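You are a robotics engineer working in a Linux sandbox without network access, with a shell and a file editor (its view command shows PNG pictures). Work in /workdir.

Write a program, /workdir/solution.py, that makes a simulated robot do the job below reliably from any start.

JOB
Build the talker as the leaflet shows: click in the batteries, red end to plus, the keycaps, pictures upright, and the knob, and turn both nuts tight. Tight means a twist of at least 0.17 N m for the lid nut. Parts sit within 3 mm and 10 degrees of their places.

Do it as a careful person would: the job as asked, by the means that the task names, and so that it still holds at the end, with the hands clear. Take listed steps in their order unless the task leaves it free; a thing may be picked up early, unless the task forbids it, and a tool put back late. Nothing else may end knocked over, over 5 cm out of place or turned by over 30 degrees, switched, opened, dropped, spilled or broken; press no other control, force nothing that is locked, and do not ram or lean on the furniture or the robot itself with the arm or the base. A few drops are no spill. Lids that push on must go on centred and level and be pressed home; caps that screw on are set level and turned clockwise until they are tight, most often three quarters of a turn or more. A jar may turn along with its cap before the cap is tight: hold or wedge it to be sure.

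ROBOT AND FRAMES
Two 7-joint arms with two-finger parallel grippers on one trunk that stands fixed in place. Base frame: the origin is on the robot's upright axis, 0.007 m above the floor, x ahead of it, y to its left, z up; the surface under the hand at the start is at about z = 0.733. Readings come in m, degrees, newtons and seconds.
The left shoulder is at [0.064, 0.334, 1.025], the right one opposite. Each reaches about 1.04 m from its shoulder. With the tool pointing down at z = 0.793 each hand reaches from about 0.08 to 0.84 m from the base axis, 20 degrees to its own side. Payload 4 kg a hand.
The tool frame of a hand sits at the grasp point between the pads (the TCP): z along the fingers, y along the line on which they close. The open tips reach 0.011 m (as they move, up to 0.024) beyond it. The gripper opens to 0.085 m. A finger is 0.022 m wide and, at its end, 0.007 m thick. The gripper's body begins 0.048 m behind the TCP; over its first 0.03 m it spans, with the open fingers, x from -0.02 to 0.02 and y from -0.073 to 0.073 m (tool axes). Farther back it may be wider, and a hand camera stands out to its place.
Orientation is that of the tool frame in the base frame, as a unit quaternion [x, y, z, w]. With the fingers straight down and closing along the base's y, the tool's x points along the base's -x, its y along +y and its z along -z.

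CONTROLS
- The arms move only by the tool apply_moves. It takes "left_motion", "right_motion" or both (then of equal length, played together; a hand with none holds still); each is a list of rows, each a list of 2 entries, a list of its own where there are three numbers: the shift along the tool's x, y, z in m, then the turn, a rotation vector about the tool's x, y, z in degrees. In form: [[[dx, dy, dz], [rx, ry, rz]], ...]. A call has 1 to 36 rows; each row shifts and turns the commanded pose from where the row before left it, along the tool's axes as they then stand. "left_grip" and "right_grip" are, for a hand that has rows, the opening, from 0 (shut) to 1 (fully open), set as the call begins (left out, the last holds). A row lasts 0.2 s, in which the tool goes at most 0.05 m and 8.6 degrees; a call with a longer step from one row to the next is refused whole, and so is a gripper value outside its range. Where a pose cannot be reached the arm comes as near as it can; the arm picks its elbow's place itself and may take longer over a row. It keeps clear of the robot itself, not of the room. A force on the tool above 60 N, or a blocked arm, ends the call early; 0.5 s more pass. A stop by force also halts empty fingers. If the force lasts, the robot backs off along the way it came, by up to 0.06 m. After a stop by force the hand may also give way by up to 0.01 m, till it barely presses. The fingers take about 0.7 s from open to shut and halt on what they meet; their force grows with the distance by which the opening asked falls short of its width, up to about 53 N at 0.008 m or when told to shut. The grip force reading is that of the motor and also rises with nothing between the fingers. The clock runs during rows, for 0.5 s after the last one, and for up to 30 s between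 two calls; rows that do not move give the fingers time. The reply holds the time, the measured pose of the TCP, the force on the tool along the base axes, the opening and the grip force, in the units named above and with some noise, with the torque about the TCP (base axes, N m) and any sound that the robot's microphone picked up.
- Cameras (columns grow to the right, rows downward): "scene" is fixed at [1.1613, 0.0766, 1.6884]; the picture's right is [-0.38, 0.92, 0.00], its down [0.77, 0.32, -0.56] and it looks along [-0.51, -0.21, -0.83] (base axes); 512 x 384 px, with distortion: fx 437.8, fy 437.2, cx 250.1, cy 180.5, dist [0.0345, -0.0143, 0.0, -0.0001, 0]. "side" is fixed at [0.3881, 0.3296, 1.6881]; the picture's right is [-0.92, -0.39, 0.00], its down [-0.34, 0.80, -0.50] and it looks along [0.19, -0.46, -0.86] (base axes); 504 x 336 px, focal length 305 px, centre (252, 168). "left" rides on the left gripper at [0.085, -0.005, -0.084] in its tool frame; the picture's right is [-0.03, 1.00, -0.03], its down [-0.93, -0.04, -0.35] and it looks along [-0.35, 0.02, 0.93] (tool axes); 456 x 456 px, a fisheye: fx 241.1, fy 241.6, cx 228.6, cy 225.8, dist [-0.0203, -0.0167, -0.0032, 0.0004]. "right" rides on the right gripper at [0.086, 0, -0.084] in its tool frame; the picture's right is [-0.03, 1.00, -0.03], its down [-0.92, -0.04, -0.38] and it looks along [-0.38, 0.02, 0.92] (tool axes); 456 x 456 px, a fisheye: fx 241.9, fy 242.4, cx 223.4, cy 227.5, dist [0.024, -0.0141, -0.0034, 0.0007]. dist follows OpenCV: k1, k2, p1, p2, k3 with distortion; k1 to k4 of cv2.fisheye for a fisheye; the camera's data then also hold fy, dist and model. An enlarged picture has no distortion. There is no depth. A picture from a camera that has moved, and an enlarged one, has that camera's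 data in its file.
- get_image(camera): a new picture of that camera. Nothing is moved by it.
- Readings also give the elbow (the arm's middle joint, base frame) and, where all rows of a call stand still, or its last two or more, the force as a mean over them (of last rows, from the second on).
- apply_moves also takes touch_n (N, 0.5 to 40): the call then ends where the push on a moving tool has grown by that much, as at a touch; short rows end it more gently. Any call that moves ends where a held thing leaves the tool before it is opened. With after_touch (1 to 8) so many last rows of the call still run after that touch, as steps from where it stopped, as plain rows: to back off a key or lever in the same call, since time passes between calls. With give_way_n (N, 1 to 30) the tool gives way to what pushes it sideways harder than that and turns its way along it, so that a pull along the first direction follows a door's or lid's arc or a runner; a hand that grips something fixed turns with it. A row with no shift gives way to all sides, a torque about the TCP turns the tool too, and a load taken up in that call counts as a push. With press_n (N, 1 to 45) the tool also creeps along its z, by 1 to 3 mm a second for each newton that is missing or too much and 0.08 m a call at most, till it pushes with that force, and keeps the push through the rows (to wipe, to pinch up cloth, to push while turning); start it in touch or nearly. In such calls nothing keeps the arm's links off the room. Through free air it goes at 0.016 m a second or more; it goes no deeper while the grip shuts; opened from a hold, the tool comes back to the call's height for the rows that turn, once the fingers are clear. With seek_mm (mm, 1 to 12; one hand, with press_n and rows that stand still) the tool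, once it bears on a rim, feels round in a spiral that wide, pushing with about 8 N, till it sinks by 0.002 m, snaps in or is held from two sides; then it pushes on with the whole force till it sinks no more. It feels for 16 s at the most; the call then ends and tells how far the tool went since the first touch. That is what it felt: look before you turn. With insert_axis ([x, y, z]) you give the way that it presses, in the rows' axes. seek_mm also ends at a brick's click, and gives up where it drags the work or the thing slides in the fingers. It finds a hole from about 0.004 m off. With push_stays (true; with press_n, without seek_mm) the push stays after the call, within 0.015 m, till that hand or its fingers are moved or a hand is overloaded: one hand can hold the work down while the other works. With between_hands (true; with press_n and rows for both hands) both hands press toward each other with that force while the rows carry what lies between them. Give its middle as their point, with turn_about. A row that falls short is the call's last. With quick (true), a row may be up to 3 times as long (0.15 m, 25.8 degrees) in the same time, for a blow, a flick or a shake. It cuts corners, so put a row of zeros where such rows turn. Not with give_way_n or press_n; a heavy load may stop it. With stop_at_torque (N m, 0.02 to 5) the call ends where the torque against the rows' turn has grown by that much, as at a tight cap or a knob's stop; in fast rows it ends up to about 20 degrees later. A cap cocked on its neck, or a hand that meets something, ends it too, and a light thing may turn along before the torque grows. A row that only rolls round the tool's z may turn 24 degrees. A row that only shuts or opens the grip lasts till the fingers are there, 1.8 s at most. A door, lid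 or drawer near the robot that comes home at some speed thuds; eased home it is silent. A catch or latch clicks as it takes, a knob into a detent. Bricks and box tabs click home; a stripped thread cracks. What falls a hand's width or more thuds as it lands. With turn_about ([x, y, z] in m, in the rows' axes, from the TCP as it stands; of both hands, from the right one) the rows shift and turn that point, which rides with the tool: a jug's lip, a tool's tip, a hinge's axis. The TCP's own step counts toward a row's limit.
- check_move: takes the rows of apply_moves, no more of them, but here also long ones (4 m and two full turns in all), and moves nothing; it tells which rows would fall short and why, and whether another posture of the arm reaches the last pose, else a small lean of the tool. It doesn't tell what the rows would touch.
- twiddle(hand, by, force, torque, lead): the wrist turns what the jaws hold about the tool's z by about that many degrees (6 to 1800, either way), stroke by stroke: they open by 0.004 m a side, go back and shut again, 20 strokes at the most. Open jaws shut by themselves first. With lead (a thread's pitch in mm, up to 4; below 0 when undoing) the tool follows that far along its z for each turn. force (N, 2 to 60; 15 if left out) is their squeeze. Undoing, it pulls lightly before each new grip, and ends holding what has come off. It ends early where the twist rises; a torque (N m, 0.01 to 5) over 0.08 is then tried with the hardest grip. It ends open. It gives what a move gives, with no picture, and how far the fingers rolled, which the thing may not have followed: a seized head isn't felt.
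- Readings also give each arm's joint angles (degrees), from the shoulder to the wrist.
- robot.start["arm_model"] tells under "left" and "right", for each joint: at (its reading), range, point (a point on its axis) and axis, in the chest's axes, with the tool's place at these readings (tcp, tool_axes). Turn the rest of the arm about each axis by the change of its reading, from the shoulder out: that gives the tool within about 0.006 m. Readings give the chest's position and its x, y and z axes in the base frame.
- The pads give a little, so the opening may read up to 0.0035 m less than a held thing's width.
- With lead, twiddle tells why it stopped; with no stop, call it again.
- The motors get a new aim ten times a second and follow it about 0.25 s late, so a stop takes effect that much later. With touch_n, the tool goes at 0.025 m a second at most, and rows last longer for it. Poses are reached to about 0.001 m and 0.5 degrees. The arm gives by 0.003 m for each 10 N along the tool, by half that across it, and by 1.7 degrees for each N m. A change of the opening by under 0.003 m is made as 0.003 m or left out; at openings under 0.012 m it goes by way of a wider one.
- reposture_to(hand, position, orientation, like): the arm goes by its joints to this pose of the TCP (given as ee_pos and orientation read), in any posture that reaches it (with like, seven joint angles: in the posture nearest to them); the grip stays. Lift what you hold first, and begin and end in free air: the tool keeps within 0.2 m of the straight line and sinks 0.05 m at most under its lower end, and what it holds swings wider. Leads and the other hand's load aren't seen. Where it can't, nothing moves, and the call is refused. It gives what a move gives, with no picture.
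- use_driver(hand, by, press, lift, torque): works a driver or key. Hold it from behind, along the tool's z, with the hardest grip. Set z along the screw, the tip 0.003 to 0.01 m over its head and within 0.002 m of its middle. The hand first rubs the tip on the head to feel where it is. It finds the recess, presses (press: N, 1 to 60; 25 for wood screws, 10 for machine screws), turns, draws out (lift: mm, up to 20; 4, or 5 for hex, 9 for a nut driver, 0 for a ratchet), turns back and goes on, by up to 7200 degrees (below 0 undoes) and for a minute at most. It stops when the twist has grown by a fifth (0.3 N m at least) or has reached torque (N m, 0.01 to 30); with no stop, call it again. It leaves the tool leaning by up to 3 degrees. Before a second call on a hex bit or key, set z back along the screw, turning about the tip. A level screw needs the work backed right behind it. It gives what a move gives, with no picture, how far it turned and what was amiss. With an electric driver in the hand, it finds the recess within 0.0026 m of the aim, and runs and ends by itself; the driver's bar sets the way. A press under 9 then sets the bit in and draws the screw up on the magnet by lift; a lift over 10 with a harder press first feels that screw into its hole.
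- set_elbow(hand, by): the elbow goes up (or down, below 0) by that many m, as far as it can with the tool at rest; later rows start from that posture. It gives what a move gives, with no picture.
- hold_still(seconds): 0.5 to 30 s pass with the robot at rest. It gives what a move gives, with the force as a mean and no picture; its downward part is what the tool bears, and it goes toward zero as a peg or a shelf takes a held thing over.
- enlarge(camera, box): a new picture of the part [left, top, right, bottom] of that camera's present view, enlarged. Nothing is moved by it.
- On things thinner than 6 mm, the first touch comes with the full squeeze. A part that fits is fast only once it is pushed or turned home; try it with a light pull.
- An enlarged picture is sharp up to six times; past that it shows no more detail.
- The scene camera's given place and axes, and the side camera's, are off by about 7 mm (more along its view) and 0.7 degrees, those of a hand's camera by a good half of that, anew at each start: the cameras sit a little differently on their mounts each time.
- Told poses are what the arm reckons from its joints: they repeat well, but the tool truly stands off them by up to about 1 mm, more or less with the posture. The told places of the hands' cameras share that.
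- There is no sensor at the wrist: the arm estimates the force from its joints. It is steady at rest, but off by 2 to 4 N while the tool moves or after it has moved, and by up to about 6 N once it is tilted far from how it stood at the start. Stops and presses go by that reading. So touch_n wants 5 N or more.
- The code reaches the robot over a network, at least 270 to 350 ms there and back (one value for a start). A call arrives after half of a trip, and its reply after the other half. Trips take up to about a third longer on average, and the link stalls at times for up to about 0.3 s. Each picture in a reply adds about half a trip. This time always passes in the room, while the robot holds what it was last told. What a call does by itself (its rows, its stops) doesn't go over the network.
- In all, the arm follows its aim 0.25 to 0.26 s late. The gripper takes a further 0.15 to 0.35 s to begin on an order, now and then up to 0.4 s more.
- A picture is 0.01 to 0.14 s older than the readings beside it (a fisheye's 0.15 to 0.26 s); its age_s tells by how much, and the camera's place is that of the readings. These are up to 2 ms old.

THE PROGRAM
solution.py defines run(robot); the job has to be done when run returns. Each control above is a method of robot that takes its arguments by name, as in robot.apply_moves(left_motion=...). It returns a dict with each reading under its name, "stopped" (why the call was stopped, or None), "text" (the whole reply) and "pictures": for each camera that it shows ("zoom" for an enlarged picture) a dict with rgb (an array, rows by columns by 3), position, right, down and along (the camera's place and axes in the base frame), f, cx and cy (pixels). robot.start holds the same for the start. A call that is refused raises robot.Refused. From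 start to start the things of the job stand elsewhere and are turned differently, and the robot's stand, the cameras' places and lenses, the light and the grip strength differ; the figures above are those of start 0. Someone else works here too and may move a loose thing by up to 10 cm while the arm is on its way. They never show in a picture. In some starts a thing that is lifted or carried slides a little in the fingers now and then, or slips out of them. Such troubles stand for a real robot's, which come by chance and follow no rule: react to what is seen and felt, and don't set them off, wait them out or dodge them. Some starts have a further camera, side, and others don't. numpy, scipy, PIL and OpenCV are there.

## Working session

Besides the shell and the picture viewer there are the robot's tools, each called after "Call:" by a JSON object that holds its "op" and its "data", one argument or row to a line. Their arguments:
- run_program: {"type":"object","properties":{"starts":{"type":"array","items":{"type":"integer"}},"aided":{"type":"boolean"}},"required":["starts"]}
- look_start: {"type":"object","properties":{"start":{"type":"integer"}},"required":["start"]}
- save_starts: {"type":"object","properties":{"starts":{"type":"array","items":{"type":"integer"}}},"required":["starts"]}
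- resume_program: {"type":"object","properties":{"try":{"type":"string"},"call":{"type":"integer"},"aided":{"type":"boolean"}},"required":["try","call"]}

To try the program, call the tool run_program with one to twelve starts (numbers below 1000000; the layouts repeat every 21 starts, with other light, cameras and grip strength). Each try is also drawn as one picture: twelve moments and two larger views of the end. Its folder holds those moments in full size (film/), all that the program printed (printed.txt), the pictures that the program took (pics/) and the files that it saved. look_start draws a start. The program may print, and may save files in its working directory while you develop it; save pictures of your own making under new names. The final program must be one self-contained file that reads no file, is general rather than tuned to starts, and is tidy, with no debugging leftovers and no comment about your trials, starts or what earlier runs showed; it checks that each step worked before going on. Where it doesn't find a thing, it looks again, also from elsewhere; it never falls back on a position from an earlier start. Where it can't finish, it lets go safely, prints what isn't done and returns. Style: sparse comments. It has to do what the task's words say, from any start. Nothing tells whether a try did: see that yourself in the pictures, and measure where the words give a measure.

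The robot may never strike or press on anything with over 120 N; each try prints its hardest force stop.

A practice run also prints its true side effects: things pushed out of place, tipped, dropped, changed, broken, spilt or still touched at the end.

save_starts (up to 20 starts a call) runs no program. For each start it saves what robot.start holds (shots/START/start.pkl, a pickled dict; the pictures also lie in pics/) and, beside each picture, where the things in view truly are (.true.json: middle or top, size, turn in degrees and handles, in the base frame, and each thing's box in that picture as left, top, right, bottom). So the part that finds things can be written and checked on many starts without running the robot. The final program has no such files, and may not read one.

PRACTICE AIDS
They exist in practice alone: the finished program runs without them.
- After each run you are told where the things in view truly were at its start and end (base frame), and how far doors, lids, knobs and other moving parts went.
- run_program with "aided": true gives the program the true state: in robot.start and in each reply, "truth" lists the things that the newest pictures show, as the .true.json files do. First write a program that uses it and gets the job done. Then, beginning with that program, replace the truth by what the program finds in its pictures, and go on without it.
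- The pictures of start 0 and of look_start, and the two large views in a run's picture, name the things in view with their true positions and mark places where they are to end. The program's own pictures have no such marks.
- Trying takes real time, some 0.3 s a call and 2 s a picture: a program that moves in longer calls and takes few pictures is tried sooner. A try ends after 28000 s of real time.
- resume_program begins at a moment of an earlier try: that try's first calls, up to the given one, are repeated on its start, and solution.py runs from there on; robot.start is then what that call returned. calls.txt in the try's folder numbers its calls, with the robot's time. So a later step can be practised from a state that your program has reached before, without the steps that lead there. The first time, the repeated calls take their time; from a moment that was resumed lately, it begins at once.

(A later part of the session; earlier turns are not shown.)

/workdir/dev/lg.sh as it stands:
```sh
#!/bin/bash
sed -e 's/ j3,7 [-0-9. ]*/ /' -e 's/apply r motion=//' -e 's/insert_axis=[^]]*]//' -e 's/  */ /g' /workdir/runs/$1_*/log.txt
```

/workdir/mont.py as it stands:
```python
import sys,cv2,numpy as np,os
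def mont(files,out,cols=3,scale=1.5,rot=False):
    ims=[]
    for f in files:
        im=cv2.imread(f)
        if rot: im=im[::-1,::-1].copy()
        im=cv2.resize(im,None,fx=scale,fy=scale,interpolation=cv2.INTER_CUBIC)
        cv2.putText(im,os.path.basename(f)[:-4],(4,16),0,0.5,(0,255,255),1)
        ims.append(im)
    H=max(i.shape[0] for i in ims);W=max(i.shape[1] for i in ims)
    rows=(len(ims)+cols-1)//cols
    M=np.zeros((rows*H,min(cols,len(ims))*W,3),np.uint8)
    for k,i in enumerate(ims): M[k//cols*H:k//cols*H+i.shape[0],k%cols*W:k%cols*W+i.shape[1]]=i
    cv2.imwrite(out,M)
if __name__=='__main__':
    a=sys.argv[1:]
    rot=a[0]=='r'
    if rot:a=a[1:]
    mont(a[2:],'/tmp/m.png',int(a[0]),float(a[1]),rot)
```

View /workdir/start0/pics/000_scene.png

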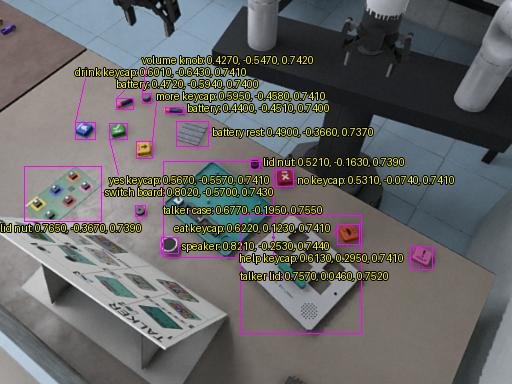

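View /tmp/m.png

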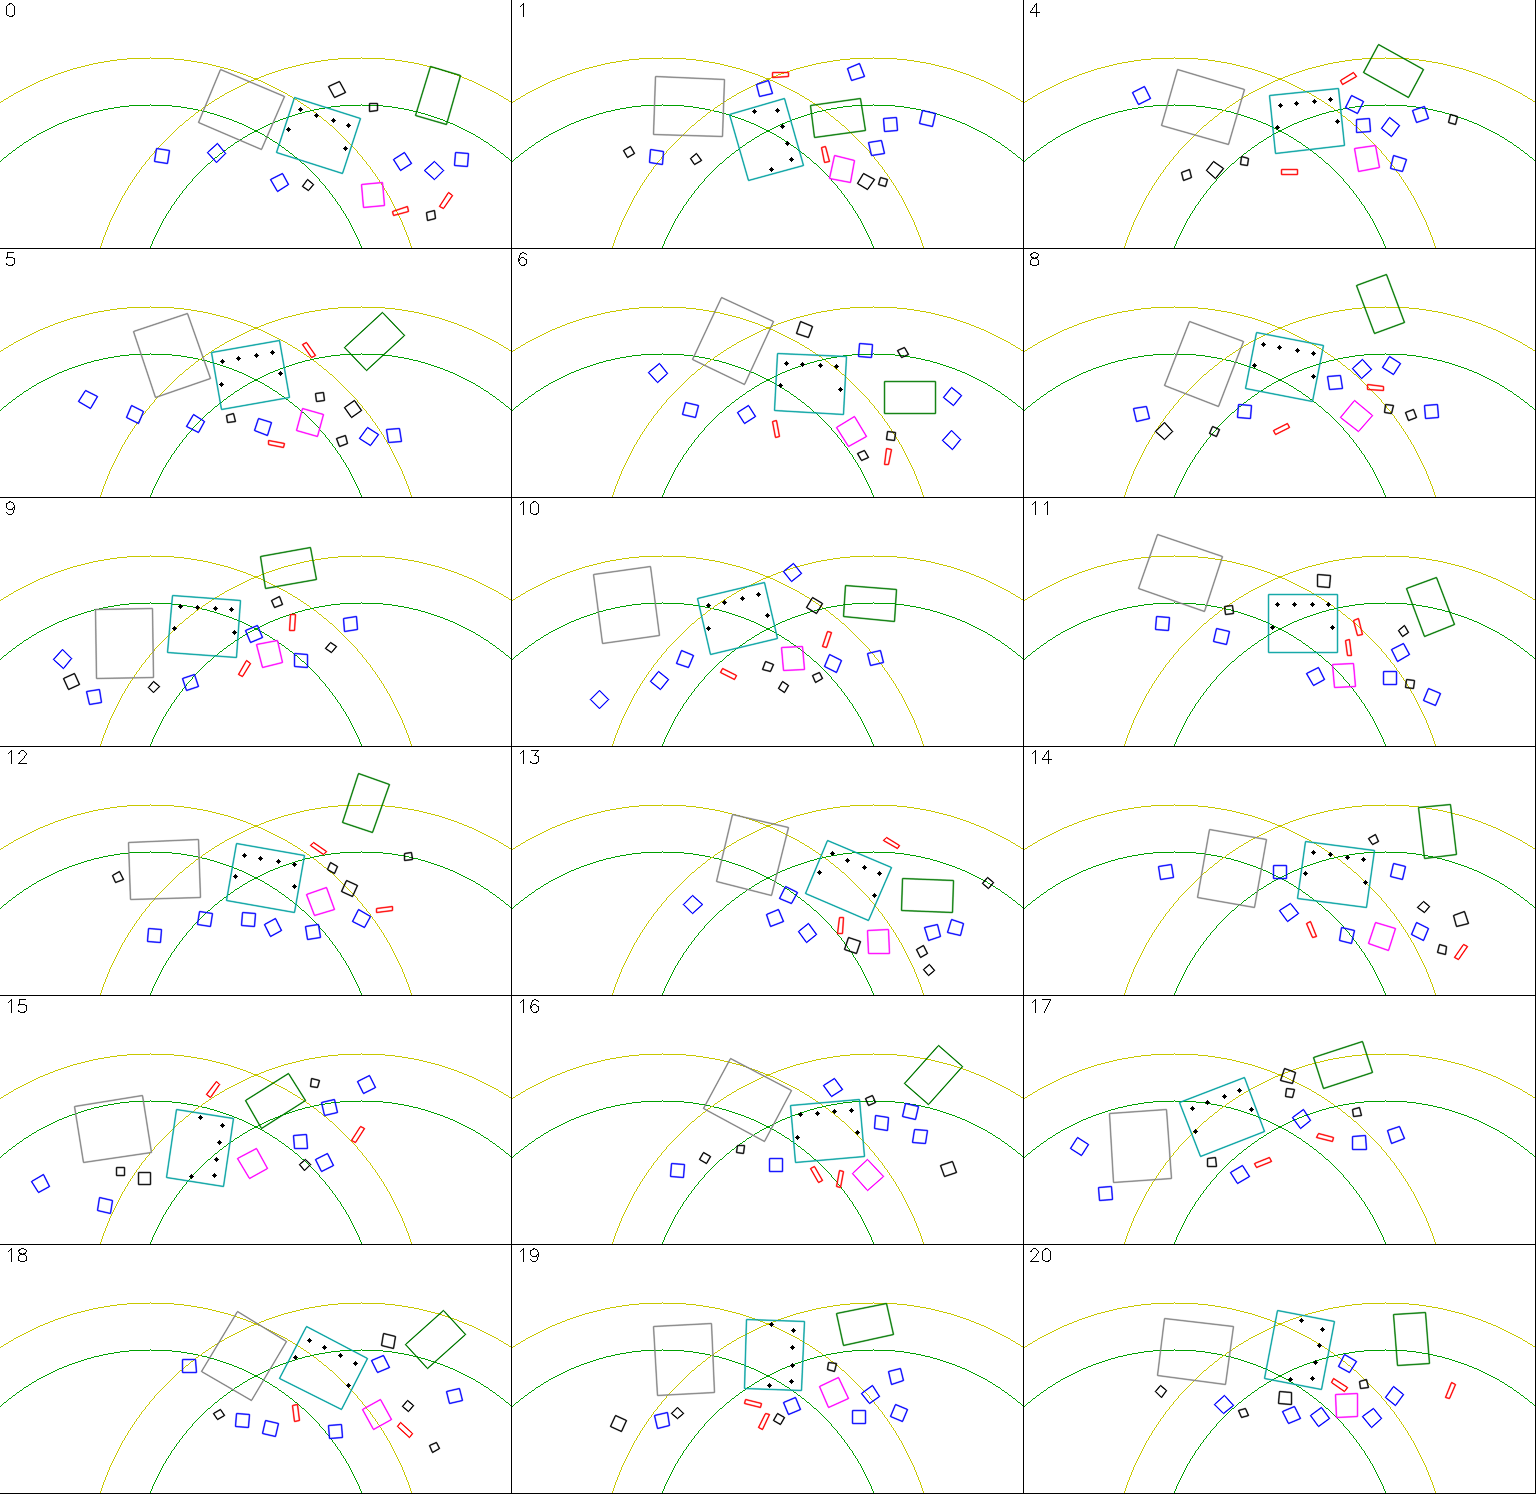

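```bash
cd /workdir && python3 -c "
import json,glob
for s in (0,1,17):
    names={}
    for f in glob.glob(f'shots/{s}/pics/*.true.json'):
        d=json.load(open(f))
        for t in d['things']: names[t['name']]=t
    print(s,list(names))
print(d.keys()); print(names['speaker'])
"; cp /tmp/m.png /tmp/layouts.png; python3 mont.py 2 0.5 runs/020_start{17,3,15}/scan{2,1}.png; cp /tmp/m.png /tmp/scans.png
```

```text
0 ['talker case', 'speaker', 'switch board', 'talker lid', 'battery', 'more keycap', 'drink keycap', 'eat keycap', 'yes keycap', 'no keycap', 'help keycap', 'lid nut', 'volume knob', 'battery rest']
1 ['talker case', 'speaker', 'switch board', 'talker lid', 'battery', 'more keycap', 'drink keycap', 'eat keycap', 'yes keycap', 'no keycap', 'help keycap', 'lid nut', 'volume knob', 'battery rest']
17 ['talker case', 'speaker', 'switch board', 'talker lid', 'battery', 'more keycap', 'drink keycap', 'eat keycap', 'yes keycap', 'no keycap', 'help keycap', 'lid nut', 'volume knob']
dict_keys(['time_s', 'things'])
{'name': 'speaker', 'centre': [0.849, -0.026, 0.743], 'size': [0.038, 0.038, 0.021], 'yaw': -17.0, 'tilt': 0, 'foot_top_z': [0.733, 0.754], 'box': [48, 321, 65, 337]}
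```

View /tmp/scans.png

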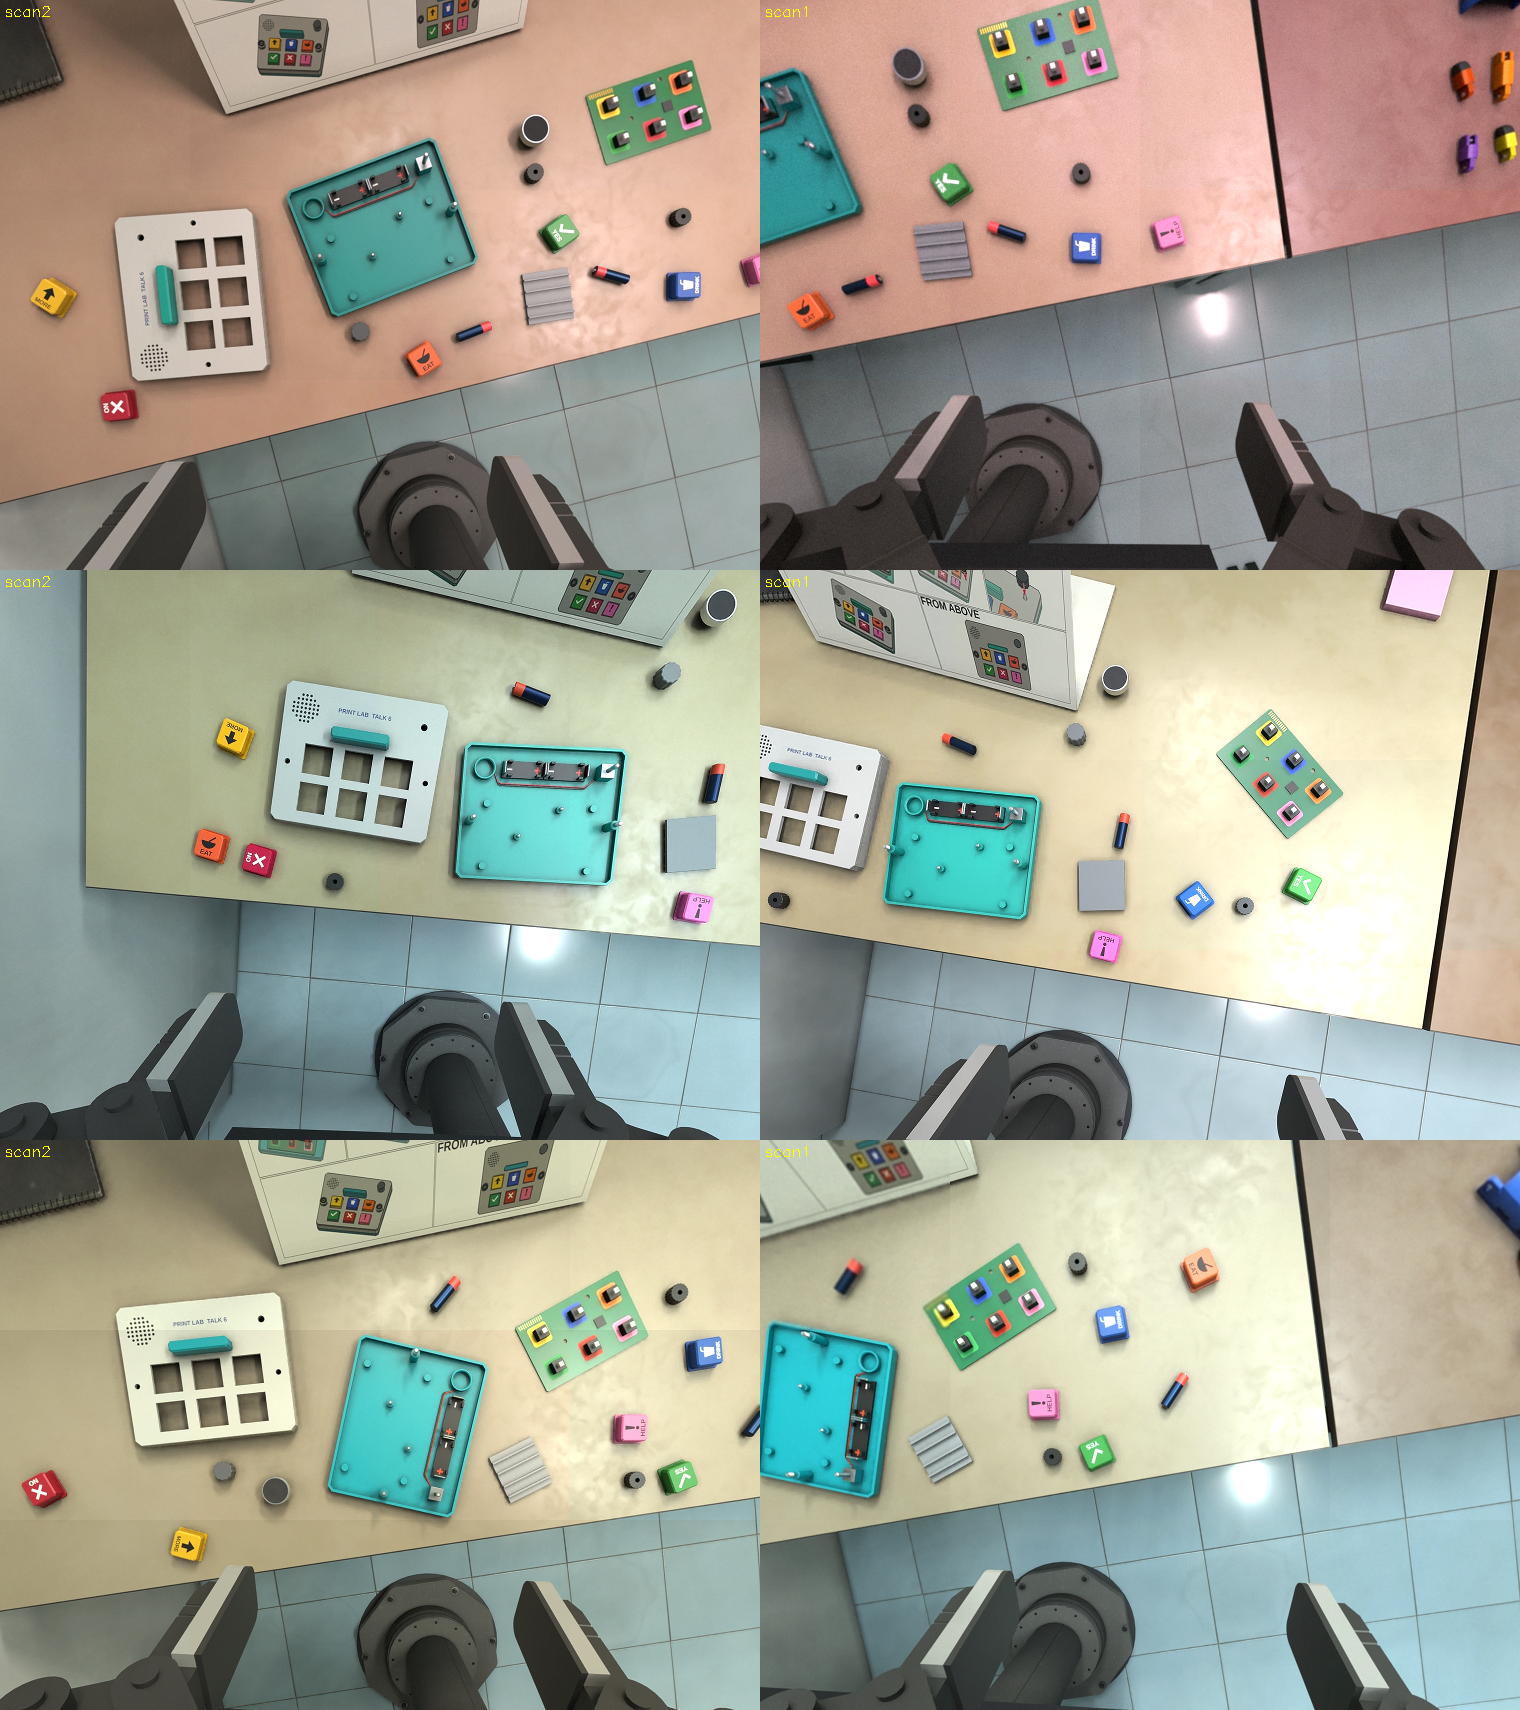

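```bash
cd /workdir/dev && sed -n '/^def run/,$p' x2.py; sed -n '/^def run/,$p' x4.py; ./lg.sh 018 | grep -v TEXT | cut -c1-230 | head -90
```

```text
def run(robot):
    robot=Spy(robot)
    R=Arm(robot,'right');L=Arm(robot,'left')
    robot.get_image(camera='scene');T0=dict(TRUTH)
    R.mount_error=nudge(np.array(FIXR));L.mount_error=nudge(np.array(FIXL))
    park=tool((380,280,950),0)
    L.reposture(park);R.reposture(tool((500,-400,1000),0))
    case=true_pose(T0['talker case'][0],Z)
    G=best(R,[grasp(0,-88.1,7.5,s,4) for s in(0,180)],case)
    R.go(raised(case@G,60),width=24);q,case=R.look(case[:3,3],150).locate(CASE,case,5,3)
    R.go(case@G,speed=80);R.grip(0);case=flat(-10,-70)@case;R.go(case@G,speed=50);leave(R,case@G,14)
    q,case=R.look(case[:3,3],150).locate(CASE,case,15,8)
    for t,slot in zip(T0['battery'],SLOTS):
        log('== battery')
        b=true_pose(t,Z+7.1);rel=flat(*slot,17.45)
        G=best(R,[grasp(0,0,-4,s,14) for s in(0,180)],b,case@rel)
        held,_=pick(R,CELL,b,G,14)
        T,case=align(R,CELL,held,G,CASE,case,rel)
        seat(R,T,14,25);leave(R,T,14);_,case=check(R,CELL,CASE,case,rel)
    log('== speaker')
    s=flat(*true_pose(T0['speaker'][0],Z)[:3,3]);rel=flat(*RING,6);G=grasp(0,0,9,10,38,20)
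    held,_=pick(R,SPEAKER,s,G,38)
    show(R,L,held,park)
    s=flat(470,-480,Z);R.go(raised(s@G,60));R.go(s@G,speed=80);leave(R,s@G,44)
    G=grasp(0,0,10,0,38)
    held,_=pick(R,SPEAKER,s,G,38)
    T,case=align(R,SPEAKER,held,G,CASE,case,rel)
    seat(R,T,10,0);leave(R,T,38);_,case=check(R,SPEAKER,CASE,case,rel)
    log('== board')
    b=true_pose(T0['switch board'][0],Z);rel=flat(0,BOARD_Y,11.6)
    G=best(R,[grasp(0,y,4+11*np.sin(np.radians(t)),s,15.6,t) for y in(25,-25) for s in(0,90,180,270) for t in(0,10,15,20)],b,case@rel)
    held,_=pick(R,BOARD,b,G,16)
    T,case=align(R,BOARD,held,G,CASE,case,rel,45)
    seat(R,T,11,0);leave(R,T,16);board,case=check(R,BOARD,CASE,case,rel)
    for k,n in enumerate(KEYS):
        log('== key',n)
        b=true_pose(T0[n+' keycap'][0],Z);rel=flat(*KEYS[n][0],11)
        if b[1,3]>100:
            R.go(tool((500,-400,900),0))
            G=best(L,[grasp(0,0,3,s,36) for s in(0,90,180,270)],b)
            held,b=pick(L,KEYCAPS[n],b,G,36)
            b=flat(560,20,Z,yaw_of(b));L.go(raised(b@G,60));L.go(b@G,speed=80);leave(L,b@G,40);L.go(park)
        G=best(R,[grasp(0,0,3,s,36) for s in(90,270)],b,board@rel)
        held,_=pick(R,KEYCAPS[n],b,G,36)
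        if k==0: show(R,L,held,park)
        T,board=align(R,KEYCAPS[n],held,G,BOARD,board,rel)
        seat(R,T,9,[20,30,40][k%3]);leave(R,T,33);_,board=check(R,KEYCAPS[n],BOARD,board,rel)
    log('== lid')
    robot.get_image(camera='scene');b=true_pose(TRUTH['talker lid'][0],Z);rel=flat(0,0,12)
    G=best(R,[grasp(0,28,22+11*np.sin(np.radians(t)),s,14,t) for s in(0,180) for t in(20,25,30,35,40,45)],b,case@rel)
    held,b=pick(R,LID,b,G,14)
    T,case=align(R,LID,held,G,CASE,case,rel,50)
    T=board@flat(0,-BOARD_Y,0.4)@inv(held);log('goal',ps(T))
    seat(R,T,34,10);leave(R,T,20)
    R.go(R.viewpoint(case[:3,3],300,10,22))
    R.look(case[:3,3],150).locate(LID,case@rel,10,5,LOOSE)
    log(TRUTH)
def run(robot):
    robot=Spy(robot)
    R=Arm(robot,'right')
    R.mount_error=nudge(np.array(FIXR))
    lid=flat(663,-263.6,745.8,-109.1)
    log('== nut')
    b=flat(521,-163,Z,-109);rel=flat(*STUDS[0],19.6)
    G=grasp(0,0,3,180+25,24)
    R.go(raised(b@G,70),raised(b@G,40),width=46)
    q,T2=R.look(b[:3,3]+12*UP,22).locate(NUT,b,5,5);b=flat(*T2[:3,3],-109)
    R.go(b@G,speed=80)
    for by in (50,100,200):
        tw(R,by=by)
    held,_=pick(R,NUT,b,G,24)
    T,lid=align(R,NUT,held,G,LID,lid,rel,30)
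    R.go(raised(T,11),speed=100);R.settle(raised(T,11))
    R.move(raised(T,-1),touch_n=5);log('left',R.pose[:3,3]-T[:3,3])
    tw(R,by=50,lead=1.25);log('left',R.pose[:3,3]-T[:3,3])
    R.go(raised(T,6.5))
    for i in range(3):
        tw(R,by=540,lead=0.3,torque=0.25);log('left',R.pose[:3,3]-T[:3,3])
        R.go(raised(T,30),width=50)
        _,lid2=check(R,NUT,LID,lid,rel)
        if abs(yaw_of(lid2)-yaw_of(lid))>2: break
        R.go(raised(T,6.5),width=33)
    R.go(raised(T,100),width=80)
    R.look(lid[:3,3],150).locate(LID,lid,40,30)
== nut
3 711.0 14 [621.00 -350.00 799.60 yaw 65.66 tilt 0.49] F [-1.0, 0.5, -1.4] M [-0.06, -0.06, 0.02] w 35.7 0.1 
4 712.7 2 grip=0.588 [621.80 -348.70 824.30 yaw 66.08 tilt 0.26] F [-0.9, 0.4, -0.7] M [-0.08, -0.16, -0.03] w 50.7 0.0 
 fit1 NUT q=0.92 [618.81 -350.83 765.38 yaw -110.08 tilt 0.43] d [ 3.25 -2.5 -0.32 0.21 -0.38 -1.33]
 fit2 LID q=0.81 [662.45 -265.64 746.28 yaw -110.03 tilt 0.01] d [ 2.55 -0.56 0.18 0. 0.01 -1.28]
REL [ 94.98 -11.83 19.12 0.21 -0.39 -0.06]
7 717.8 apply l motion=14 grip=0.0 [629.10 -149.40 796.00 yaw -40.21 tilt 30.00] F [-0.9, -0.3, -1.3] M [0.05, -0.11, -0.04] w 0.0 42.2 
8 719.6 apply l press_n=8 push_stays=True motion=5 [629.50 -149.60 791.70 yaw -40.05 tilt 30.29] F [-4.4, 2.3, 7.3] M [-0.01, -0.09, -0.06] w 0.0 43.1 
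 fit3 NUT q=0.91 [618.89 -350.90 765.39 yaw -110.08 tilt 0.54] d [ 1.02 0.28 -0.47 0.34 -0.42 -0.06]
 fit4 LID q=0.82 [662.52 -265.71 746.36 yaw -110.03 tilt 0.03] d [ 0.04 0.1 0.08 -0. 0.01 -0. ]
REL [ 94.98 -11.82 19.08 0.34 -0.44 -0.06]
11 725.6 19 grip=0.388 [618.50 -349.80 793.40 yaw -85.38 tilt 0.00] F [-1.2, 0.9, 0.5] M [-0.12, -0.18, -0.04] w 32.7 0.1 
12 732.2 twidd r by=50 lead=1.0 torque=0.25 [619.20 -349.30 794.10 yaw -135.23 tilt 0.11] F [-0.5, 0.0, -1.2] M [-0.08, -0.05, 0.02] w 35.1 0.0 {'fingers rolled': 50.0, 'strokes': 1} 
13 734.4 7 grip=0.388 [619.30 -350.10 792.60 yaw -84.89 tilt 0.11] F [-1.0, 0.4, -0.4] M [-0.01, -0.18, -0.01] w 32.4 0.1 
14 740.8 twidd r by=50 lead=1.0 torque=0.25 [618.70 -349.60 792.90 yaw -134.97 tilt 0.11] F [-1.0, 0.0, -1.0] M [-0.11, -0.14, -0.03] w 35.1 0.2 {'fingers rolled': 50.0, 'strokes': 1} 
15 743.0 7 grip=0.388 [619.50 -349.90 792.00 yaw -84.81 tilt 0.23] F [-0.2, -0.6, -0.5] M [0.15, 0.04, 0.09] w 32.1 0.0 
16 749.3 twidd r by=50 lead=1.0 torque=0.25 [618.20 -350.20 792.60 yaw -134.87 tilt 0.36] F [-0.7, -0.3, -1.9] M [0.04, -0.15, 0.09] w 35.7 0.0 {'fingers rolled': 50.0, 'strokes': 1} 
17 751.5 7 grip=0.388 [618.90 -350.20 793.10 yaw -84.89 tilt 0.00] F [-0.2, -0.1, -1.6] M [0.02, -0.1, -0.04] w 32.4 0.1 
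18 758.2 twidd r by=50 lead=1.0 torque=0.25 [618.90 -349.80 792.60 yaw -135.08 tilt 0.00] F [-1.3, 0.1, -0.7] M [0.0, -0.06, -0.04] w 35.1 0.1 {'fingers rolled': 50.0, 'strokes': 1} 
19 760.5 7 grip=0.388 [619.20 -349.60 793.40 yaw -85.06 tilt 0.16] F [-1.1, 0.5, -1.6] M [-0.04, -0.15, -0.04] w 32.4 0.1 
20 767.4 twidd r by=50 lead=1.0 torque=0.25 [618.70 -349.50 793.80 yaw -134.97 tilt 0.11] F [-1.0, -0.4, -1.3] M [0.1, -0.09, 0.02] w 35.7 0.0 {'fingers rolled': 50.0, 'strokes': 1} 
21 769.7 7 grip=0.388 [620.30 -350.20 793.00 yaw -85.06 tilt 0.16] F [-1.2, -0.4, -1.3] M [0.08, -0.23, -0.12] w 32.4 0.1 
22 776.1 twidd r by=50 lead=1.0 torque=0.25 [618.70 -351.10 793.20 yaw -135.08 tilt 0.00] F [-0.8, 0.1, -0.5] M [-0.11, -0.12, -0.07] w 35.7 0.0 {'fingers rolled': 50.0, 'strokes': 1} 
23 778.3 7 grip=0.388 [619.00 -349.10 792.70 yaw -85.06 tilt 0.16] F [-0.5, 0.3, -0.9] M [-0.05, -0.08, 0.08] w 32.4 0.0 
24 785.0 twidd r by=50 lead=1.0 torque=0.25 [619.30 -349.20 792.90 yaw -134.97 tilt 0.11] F [-1.0, 1.0, -2.5] M [-0.07, -0.2, -0.06] w 35.7 0.0 {'fingers rolled': 50.0, 'strokes': 1} 
25 787.2 7 grip=0.388 [619.10 -350.00 793.20 yaw -85.22 tilt 0.26] F [-1.6, -0.9, -1.4] M [0.15, -0.26, -0.07] w 32.4 0.0 
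26 793.6 twidd r by=50 lead=1.0 torque=0.25 [618.70 -349.70 793.10 yaw -135.08 tilt 0.26] F [-0.1, 0.4, -2.1] M [-0.11, -0.07, 0.06] w 35.1 0.0 {'fingers rolled': 50.0, 'strokes': 1} 
27 796.1 8 grip=0.471 [619.10 -350.80 821.90 yaw -85.06 tilt 0.26] F [-0.4, 0.4, -1.6] M [-0.05, -0.11, 0.0] w 40.5 0.1 
 fit5 NUT q=0.75 [619.00 -351.23 767.81 yaw -110.71 tilt 0.02] d [ 1.24 0.4 1.9 -0.01 -0.05 -0.68]
 fit6 LID q=0.85 [662.78 -266.64 746.56 yaw -110.55 tilt 0.03] d [ 0.79 0.56 0.2 -0. 0. -0.52]
REL [ 94.56 -11.3 21.3 -0.01 -0.05 -0.17]
30 798.8 3 grip=0.388 [619.20 -350.50 792.60 yaw -85.54 tilt 0.26] F [-0.1, 0.6, -0.9] M [-0.05, -0.03, -0.15] w 33.3 0.0 
31 811.1 twidd r by=50 lead=1.0 torque=0.25 [617.90 -350.40 793.30 yaw -105.69 tilt 0.23] F [-1.3, -0.1, -1.7] M [0.03, -0.24, -0.06] w 35.1 0.0 {'stopped': 'the twist at the wrist rose to the torque asked for', 'fingers rolled': 
32 813.0 5 grip=0.471 [618.70 -350.60 823.40 yaw -85.54 tilt 0.26] F [-0.8, -0.1, -0.9] M [0.02, -0.17, -0.01] w 40.5 0.0 
 fit7 NUT q=0.79 [618.29 -351.42 767.66 yaw -112.41 tilt 0.07] d [ 0.99 0.1 1.54 -0.05 0.02 -1.86]
 fit8 LID q=0.85 [662.36 -267.13 746.66 yaw -110.74 tilt 0.04] d [ 0.6 -0.22 0.1 -0. 0. -0.2 ]
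REL [ 94.43 -11.36 21.06 -0.05 0.02 -1.66]
35 815.7 3 grip=0.388 [617.70 -351.00 793.10 yaw -85.70 tilt 0.26] F [-1.7, 0.4, -0.3] M [0.05, -0.26, 0.09] w 33.3 0.1 
36 828.0 twidd r by=50 lead=1.0 torque=0.35 [616.90 -351.10 794.20 yaw -87.89 tilt 0.65] F [-1.2, -0.9, -0.5] M [0.14, -0.15, -0.03] w 35.1 0.0 {'stopped': 'the twist at the wrist rose to the torque asked for', 'fingers rolled': 1
37 829.4 3 grip=0.471 [618.00 -350.50 823.40 yaw -85.54 tilt 0.16] F [-1.0, -0.6, -1.3] M [0.14, -0.21, 0.06] w 40.5 0.1 
 fit9 NUT q=0.78 [617.25 -351.57 767.91 yaw -115.59 tilt 0.12] d [ 0.93 -0.28 1.71 -0.11 -0.06 -4.85]
 fit10 LID q=0.86 [662.05 -267.41 746.89 yaw -111.11 tilt 0.04] d [ 0.38 -0.19 0.24 -0. 0. -0.37]
REL [ 94.63 -11.48 21.08 -0.11 -0.06 -4.48]
40 832.1 3 grip=0.388 [617.50 -350.80 793.00 yaw -86.19 tilt 0.11] F [-1.7, 0.1, -0.7] M [-0.01, -0.22, 0.03] w 33.3 0.0 
41 844.9 twidd r by=50 lead=1.0 torque=0.5 [615.50 -351.30 793.90 yaw -90.97 tilt 0.26] F [-2.0, 0.4, -1.6] M [-0.05, -0.28, -0.02] w 35.7 0.1 {'stopped': 'the twist at the wrist rose to the torque asked for', 'fingers rolled': 1.
42 846.3 3 grip=0.471 [617.80 -350.70 823.40 yaw -86.27 tilt 0.23] F [-0.7, -0.4, -1.4] M [0.07, -0.1, 0.05] w 40.8 0.0 
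 fit11 NUT q=0.76 [616.34 -351.50 767.80 yaw -100.97 tilt 0.06] d [ 0.9 -0.36 1.37 -0.06 -0.07 10.14]
 fit12 LID q=0.88 [661.28 -267.97 746.97 yaw -111.53 tilt 0.04] d [ 0.79 -0.52 0.08 -0. 0. -0.42]
REL [ 94.19 -11.15 20.9 -0.05 -0.07 10.56]
45 849.1 3 grip=0.388 [615.80 -351.50 793.70 yaw -86.76 tilt 0.11] F [-0.4, -0.6, -0.1] M [0.14, -0.15, 0.13] w 32.7 0.1 
46 861.3 twidd r by=50 lead=1.0 torque=0.7 [614.90 -351.00 794.80 yaw -93.56 tilt 0.26] F [-1.0, 0.2, -1.8] M [-0.04, -0.23, 0.01] w 35.1 0.0 {'stopped': 'the twist at the wrist rose to the torque asked for', 'fingers rolled': 1.0
47 862.7 3 grip=0.471 [615.70 -351.10 823.80 yaw -86.60 tilt 0.26] F [-2.3, 0.0, -0.8] M [0.13, -0.37, 0.08] w 40.5 0.0 
 fit13 NUT q=0.75 [615.18 -351.67 767.85 yaw -101.08 tilt 0.22] d [ 0.76 -0.16 1.35 -0.19 -0.15 10.45]
 fit14 LID q=0.85 [660.86 -268.28 747.06 yaw -111.81 tilt 0.05] d [ 0.44 -0.27 0.09 -0. 0. -0.28]
REL [ 94.38 -11.43 20.87 -0.19 -0.16 10.73]
50 865.4 3 grip=0.388 [614.40 -351.20 793.10 yaw -86.68 tilt 0.26] F [-0.3, -0.2, -1.5] M [0.01, -0.1, 0.09] w 33.3 0.0 
51 873.5 twidd r by=50 lead=1.0 torque=1.0 [612.80 -351.60 793.30 yaw -136.93 tilt 0.16] F [-1.8, 0.8, -1.0] M [-0.09, -0.31, 0.04] w 35.7 0.1 {'fingers rolled': 50.0, 'strokes': 1} 
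52 875.9 8 grip=0.471 [614.60 -350.80 823.60 yaw -86.68 tilt 0.16] F [-1.1, -0.1, -1.0] M [-0.01, -0.23, -0.05] w 40.8 0.1 
 fit15 NUT q=0.76 [613.39 -351.64 767.84 yaw -103.36 tilt 0.18] d [ 1.02 -1.1 1.26 -0.05 -0.22 8.45]
 fit16 LID q=0.85 [659.85 -268.60 746.89 yaw -112.40 tilt 0.05] d [ 0.67 -0.82 -0.17 -0. 0. -0.59]
REL [ 94.46 -11.31 21.04 -0.05 -0.22 9.04]
55 878.6 apply l motion=3 [628.50 -149.10 844.10 yaw -40.32 tilt 29.68] F [-0.4, -1.5, -2.5] M [0.21, -0.08, -0.12] w 0.0 42.5 
56 882.2 apply l motion=13 [378.60 279.30 949.30 yaw 0.23 tilt 0.16] F [1.0, 0.7, -2.0] M [-0.03, 0.23, -0.13] w 0.0 41.7 
== knob
57 883.7 3 [614.90 -350.10 884.30 yaw -86.68 tilt 0.16] F [-0.5, -0.2, -1.7] M [0.08, 0.0, 0.03] w 40.8 0.0 
58 887.4 14 grip=0.565 [427.20 -546.60 802.90 yaw 10.91 tilt 0.23] F [-0.9, -0.8, -0.6] M [0.17, -0.15, 0.06] w 48.3 0.1 
 fit17 KNOB q=0.67 [426.10 -546.52 732.96 yaw -109.13 tilt 0.00] d [-0.16 -1. -0.34 0. 0. -0.13]
60 889.6 4 [425.70 -546.30 762.60 yaw 10.78 tilt 0.26] F [-0.9, 0.0, -0.9] M [0.02, -0.08, 0.06] w 48.3 0.0 
61 891.8 1 grip=0.0 [426.00 -546.40 762.20 yaw 10.78 tilt 0.16] F [-0.9, -0.2, -1.0] M [0.08, -0.1, 0.04] w 25.5 53.1 
62 893.3 3 [426.40 -546.90 822.50 yaw 10.78 tilt 0.26] F [-1.2, -0.5, -2.1] M [0.1, -0.17, 0.05] w 25.5 52.8 
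63 895.7 8 [682.40 -363.40 826.90 yaw 7.91 tilt 0.23] F [-1.8, -0.1, -1.1] M [-0.01, -0.23, 0.02] w 25.5 53.1 
 fit18 KNOB q=0.69 [683.34 -363.20 797.86 yaw -112.24 tilt 0.28] d [-0.43 0.68 0.19 -0.23 -0.39 -0.24]
 fit19 LID q=0.80 [660.22 -268.25 746.67 yaw -112.32 tilt 0.05] d [-0.47 0.21 -0.22 -0.02 -0.01 0.08]
goal [682.56 -364.50 796.62 yaw 7.91 tilt 0.23]
67 898.6 2 [682.30 -364.00 809.80 yaw 7.91 tilt 0.23] F [-1.3, -0.1, -2.5] M [0.06, -0.1, 0.01] w 25.5 53.3 
68 899.6 1 [682.40 -364.00 809.90 yaw 7.91 tilt 0.23] F [-1.3, -0.2, -2.5] M [0.09, -0.09, 0.01] w 25.5 53.0 
69 900.7 1 [682.40 -364.00 809.90 yaw 7.91 tilt 0.23] F [-1.3, -0.2, -2.3] M [0.09, -0.1, 0.01] w 25.5 52.4 
70 901.8 1 [682.40 -364.00 809.90 yaw 7.91 tilt 0.23] F [-1.4, -0.3, -2.4] M [0.11, -0.12, -0.02] w 25.5 52.9 
71 903.4 apply r touch_n=5 motion=2 [682.90 -364.50 797.20 yaw 7.91 tilt 0.23] F [-1.3, 1.7, -1.2] M [-0.13, -0.18, 0.01] w 25.5 52.7 {'stopped': "stopped in row 2 (right hand): the force on the tool changed by as much as was aske
left [ 0.34 -0. 0.58]
72 905.4 apply r press_n=10 motion=6 [683.20 -364.40 797.00 yaw 7.91 tilt 0.26] F [-4.3, 2.1, 9.6] M [-0.13, -0.08, 0.01] w 25.5 52.6 
left [0.64 0.1 0.38]
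73 907.5 apply r press_n=20 motion=6 [682.80 -364.00 796.10 yaw 7.91 tilt 0.11] F [-7.9, 2.6, 18.7] M [-0.29, 0.19, -0.06] w 25.5 52.8 {'heard': 'snap'} 
left [ 0.24 0.5 -0.52]
74 909.5 apply r press_n=30 motion=6 [683.00 -364.00 796.10 yaw 7.91 tilt 0.34] F [-12.3, 2.4, 29.7] M [-0.27, 0.22, -0.03] w 25.5 53.3 
left [ 0.44 0.5 -0.52]
75 911.5 apply r press_n=40 motion=6 [683.40 -364.20 796.10 yaw 8.02 tilt 0.46] F [-16.5, 2.4, 39.8] M [-0.26, 0.29, 0.0] w 25.5 53.0 
left [ 0.84 0.3 -0.52]
76 913.8 1 grip=0.412 [683.50 -364.20 796.10 yaw 8.02 tilt 0.46] F [-0.6, 1.3, -1.8] M [-0.22, -0.08, 0.04] w 35.1 0.0 
77 915.0 2 [682.00 -364.20 812.50 yaw 8.02 tilt 0.36] F [-1.3, 0.8, -1.6] M [-0.16, -0.17, 0.03] w 35.1 0.0 
```

```bash
cd /workdir/dev && ./lg.sh 013 | cut -c1-200 | tail -32; ./lg.sh 014 | cut -c1-220 | sed -n 12,40p
```

```text
goal [597.68 -298.32 782.07 yaw -18.91 tilt 0.34]
215 369.4 3 [597.60 -298.70 789.80 yaw -18.53 tilt 0.34] F [-0.4, 0.8, -0.7] M [-0.24, 0.02, 0.05] w 36.0 52.9 
216 371.0 4 [598.50 -297.80 784.40 yaw -19.11 tilt 0.36] F [-3.4, 0.3, 10.0] M [-0.19, 0.0, 0.07] w 36.0 52.9 
217 373.0 apply r press_n=40 motion=6 [598.50 -298.20 783.00 yaw -19.11 tilt 0.26] F [-14.0, -0.1, 41.0] M [-0.26, 0.35, 0.09] w 36.0 53.0 {'heard': 'snap'} 
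left [0.82 0.12 0.93]
218 375.3 1 grip=0.471 [598.60 -298.40 783.20 yaw -19.11 tilt 0.16] F [-0.9, 0.5, -0.4] M [-0.07, -0.08, 0.02] w 39.9 0.0 
219 376.5 2 [596.20 -299.00 803.10 yaw -19.11 tilt 0.81] F [-0.4, -0.7, -1.5] M [0.08, 0.05, -0.01] w 39.9 0.0 
220 377.8 2 grip=0.824 [597.60 -297.30 827.70 yaw -18.64 tilt 0.26] F [-0.8, -1.9, -0.5] M [0.26, -0.11, -0.01] w 69.9 0.1 
 fit54 help q=0.98 [597.65 -297.89 757.42 yaw -108.90 tilt 0.05] d [-0.06 0.75 1.11 0.13 -0.2 -0.24]
 fit55 BOARD q=0.33 [638.67 -254.57 745.48 yaw -108.54 tilt 0.25] d [-0.18 0.79 0.07 -0. -0. 0.13]
REL [ 54.07 -25.16 12.03 0.14 -0.2 -0.37]
== lid
224 384.0 16 grip=0.424 [777.90 26.90 820.90 yaw 67.13 tilt 24.51] F [-1.9, -2.0, -1.4] M [0.29, -0.33, -0.11] w 36.0 0.0 
 fit56 LID q=0.96 [756.04 45.73 733.07 yaw -112.88 tilt 0.01] d [ 0.62 -0.78 -0.23 0.01 0. 0.12]
226 386.1 4 [777.30 26.00 781.60 yaw 67.22 tilt 24.87] F [-1.7, -0.3, -1.8] M [-0.02, -0.26, -0.15] w 36.0 0.1 
227 387.8 1 grip=0.0 [777.10 26.20 781.20 yaw 67.29 tilt 24.83] F [-2.4, -0.3, -0.9] M [-0.22, -0.38, -0.26] w 14.1 52.8 
228 389.2 3 [777.60 25.70 841.70 yaw 67.31 tilt 24.76] F [-0.9, 0.2, -2.9] M [0.0, -0.27, -0.13] w 14.1 52.7 
229 392.5 8 [689.10 -282.40 843.10 yaw 71.79 tilt 25.10] F [-0.2, -1.5, -2.9] M [0.17, -0.13, -0.03] w 14.1 53.2 
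 fit57 LID q=0.92 [665.20 -263.96 795.20 yaw -108.10 tilt 0.44] d [ 0.02 -1.3 0.08 -0.14 0.01 0.17]
 fit58 CASE q=0.00 [670.88 -254.17 733.55 yaw -107.24 tilt 0.08] d [-10.93 1.91 0. -0. -0. 1. ]
goal [695.07 -272.26 793.45 yaw 72.65 tilt 25.10]
goal [689.69 -282.19 793.80 yaw 71.54 tilt 25.00]
232 395.7 2 [689.60 -282.50 827.40 yaw 71.79 tilt 25.10] F [-1.2, -1.8, -1.6] M [0.22, -0.27, -0.03] w 14.1 52.6 
233 398.7 11 [690.50 -282.90 794.30 yaw 71.37 tilt 25.03] F [-3.0, -3.1, 6.1] M [1.54, -0.51, 0.26] w 14.1 53.4 
234 400.8 apply r press_n=10 motion=6 [690.90 -282.80 794.30 yaw 71.54 tilt 25.04] F [-1.4, -0.3, 7.9] M [-0.07, 0.21, -0.24] w 14.1 53.2 
left [ 1.21 -0.61 0.5 ]
235 403.1 1 grip=0.318 [690.80 -283.30 794.40 yaw 71.39 tilt 24.97] F [0.8, -2.4, 0.0] M [0.14, -0.15, -0.04] w 26.7 0.1 
236 404.3 2 [688.70 -281.50 832.30 yaw 71.37 tilt 25.03] F [-0.4, 0.5, 0.7] M [-0.26, -0.18, -0.01] w 27.3 0.1 
237 406.0 2 grip=0.824 [689.60 -283.00 838.40 yaw 71.80 tilt 24.94] F [-1.4, 0.0, -0.8] M [0.0, -0.28, -0.17] w 70.5 0.1 
238 409.2 12 [624.50 -256.00 923.40 yaw 10.31 tilt 22.09] F [-0.2, -0.2, -1.6] M [0.0, -0.1, -0.09] w 70.5 0.0 
 fit59 LID q=0.91 [662.35 -263.60 745.79 yaw -109.13 tilt 0.28] d [11.53 -5.37 0.23 -0.19 0.07 -1.89]
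{'yes keycap': [{'name': 'yes keycap', 'centre': [0.629, -0.194, 0.765], 'size': [0.041, 0.041, 0.016], 'yaw': -109.0, 'tilt': 0, 'foot_top_z': [0.757, 0.773]}], 'eat keycap': [{'name': 'eat keycap', 
12 424.5 apply r touch_n=5 motion=2 [682.10 -171.80 796.20 yaw 70.88 tilt 0.11] F [-1.1, 0.2, 0.5] M [0.0, -0.25, 0.03] w 24.0 53.3 {'stopped': "stopped in row 2 (right hand): the force on the tool changed by as much as 
left [ 0.34 -0.4 3.55]
13 426.2 apply r press_n=6 motion=4 [682.10 -171.80 796.20 yaw 70.88 tilt 0.11] F [-3.6, -0.7, 6.2] M [-0.04, -0.17, 0.03] w 24.0 52.7 
left [ 0.34 -0.4 3.55]
14 429.8 apply r press_n=6 stop_at_torque=0.3 motion=8 [680.80 -169.20 795.90 yaw -18.89 tilt 0.16] F [-5.3, 2.7, 7.3] M [-0.13, -0.03, 0.11] w 24.0 53.0 
left [-0.96 2.2 3.25]
15 433.4 apply r press_n=6 stop_at_torque=0.3 motion=8 [683.20 -168.50 795.50 yaw -108.97 tilt 0.41] F [-2.8, 2.9, 5.6] M [-0.06, -0.27, 0.07] w 24.0 53.4 
left [1.44 2.9 2.85]
16 435.2 1 grip=0.4 [683.20 -168.50 795.50 yaw -108.97 tilt 0.41] F [-1.5, 0.5, -1.1] M [-0.06, -0.21, 0.07] w 34.5 0.0 
17 439.1 10 [681.90 -171.90 789.80 yaw 70.72 tilt 0.16] F [-1.8, -0.1, -2.4] M [-0.03, -0.13, -0.09] w 34.5 0.1 
18 440.8 1 grip=0.0 [681.90 -171.80 790.10 yaw 70.72 tilt 0.16] F [-0.6, -0.1, -0.9] M [0.01, -0.14, -0.02] w 0.0 42.4 
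19 444.5 apply r press_n=6 stop_at_torque=0.3 motion=8 [684.90 -172.70 789.80 yaw -19.23 tilt 0.34] F [-0.1, -2.1, 6.5] M [0.15, -0.15, 0.04] w 0.0 42.5 
left [ 3.14 -1.3 -2.85]
20 448.1 apply r press_n=6 stop_at_torque=0.3 motion=8 [684.90 -173.00 789.70 yaw -109.38 tilt 0.41] F [-0.3, -1.2, 6.2] M [-0.08, -0.22, 0.02] w 0.0 42.8 
left [ 3.14 -1.6 -2.95]
21 450.1 1 grip=0.4 [683.70 -172.00 789.70 yaw -109.38 tilt 0.32] F [-3.4, 1.5, -0.8] M [-0.05, -0.11, 0.0] w 33.6 0.0 
22 454.2 10 [683.80 -175.20 788.80 yaw 70.30 tilt 0.36] F [-2.7, -3.8, 5.6] M [0.1, -0.33, -0.06] w 33.9 0.9 
23 455.8 1 grip=0.0 [685.30 -174.70 789.80 yaw 70.37 tilt 0.26] F [1.4, -1.9, 5.6] M [-0.07, -0.27, 0.07] w 0.0 41.0 
24 459.4 apply r press_n=6 stop_at_torque=0.3 motion=8 [684.60 -171.10 789.70 yaw -19.34 tilt 0.47] F [1.0, 2.7, 6.3] M [-0.21, -0.12, 0.01] w 0.0 43.1 
left [ 2.84 0.3 -2.95]
25 463.0 apply r press_n=6 stop_at_torque=0.3 motion=8 [686.10 -172.10 789.60 yaw -109.22 tilt 0.57] F [1.4, 0.4, 6.0] M [-0.05, -0.37, 0.0] w 0.0 40.9 
left [ 4.34 -0.7 -3.05]
26 465.1 1 grip=0.4 [686.00 -171.90 789.60 yaw -109.28 tilt 0.73] F [-0.6, -0.5, -0.9] M [-0.02, -0.08, 0.03] w 33.9 0.0 
27 469.4 10 [683.90 -174.80 788.70 yaw 70.71 tilt 0.58] F [-3.0, -3.7, 6.6] M [-0.05, -0.28, -0.04] w 33.9 1.1 
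28 470.8 1 grip=0.0 [686.00 -174.20 789.80 yaw 70.72 tilt 0.57] F [2.4, -2.7, 6.2] M [-0.07, -0.29, 0.04] w 0.0 40.0 
29 474.4 apply r press_n=6 stop_at_torque=0.3 motion=8 [684.40 -170.10 789.70 yaw -18.89 tilt 0.49] F [-0.6, 1.7, 6.2] M [0.02, -0.33, -0.05] w 0.0 40.2 
left [ 2.64 1.3 -2.95]
30 479.9 apply r press_n=6 stop_at_torque=0.3 motion=8 [685.00 -171.30 789.40 yaw -108.71 tilt 0.72] F [1.3, -0.1, 6.6] M [-0.02, -0.17, 0.11] w 0.0 41.0 
left [ 3.24 0.1 -3.25]
```

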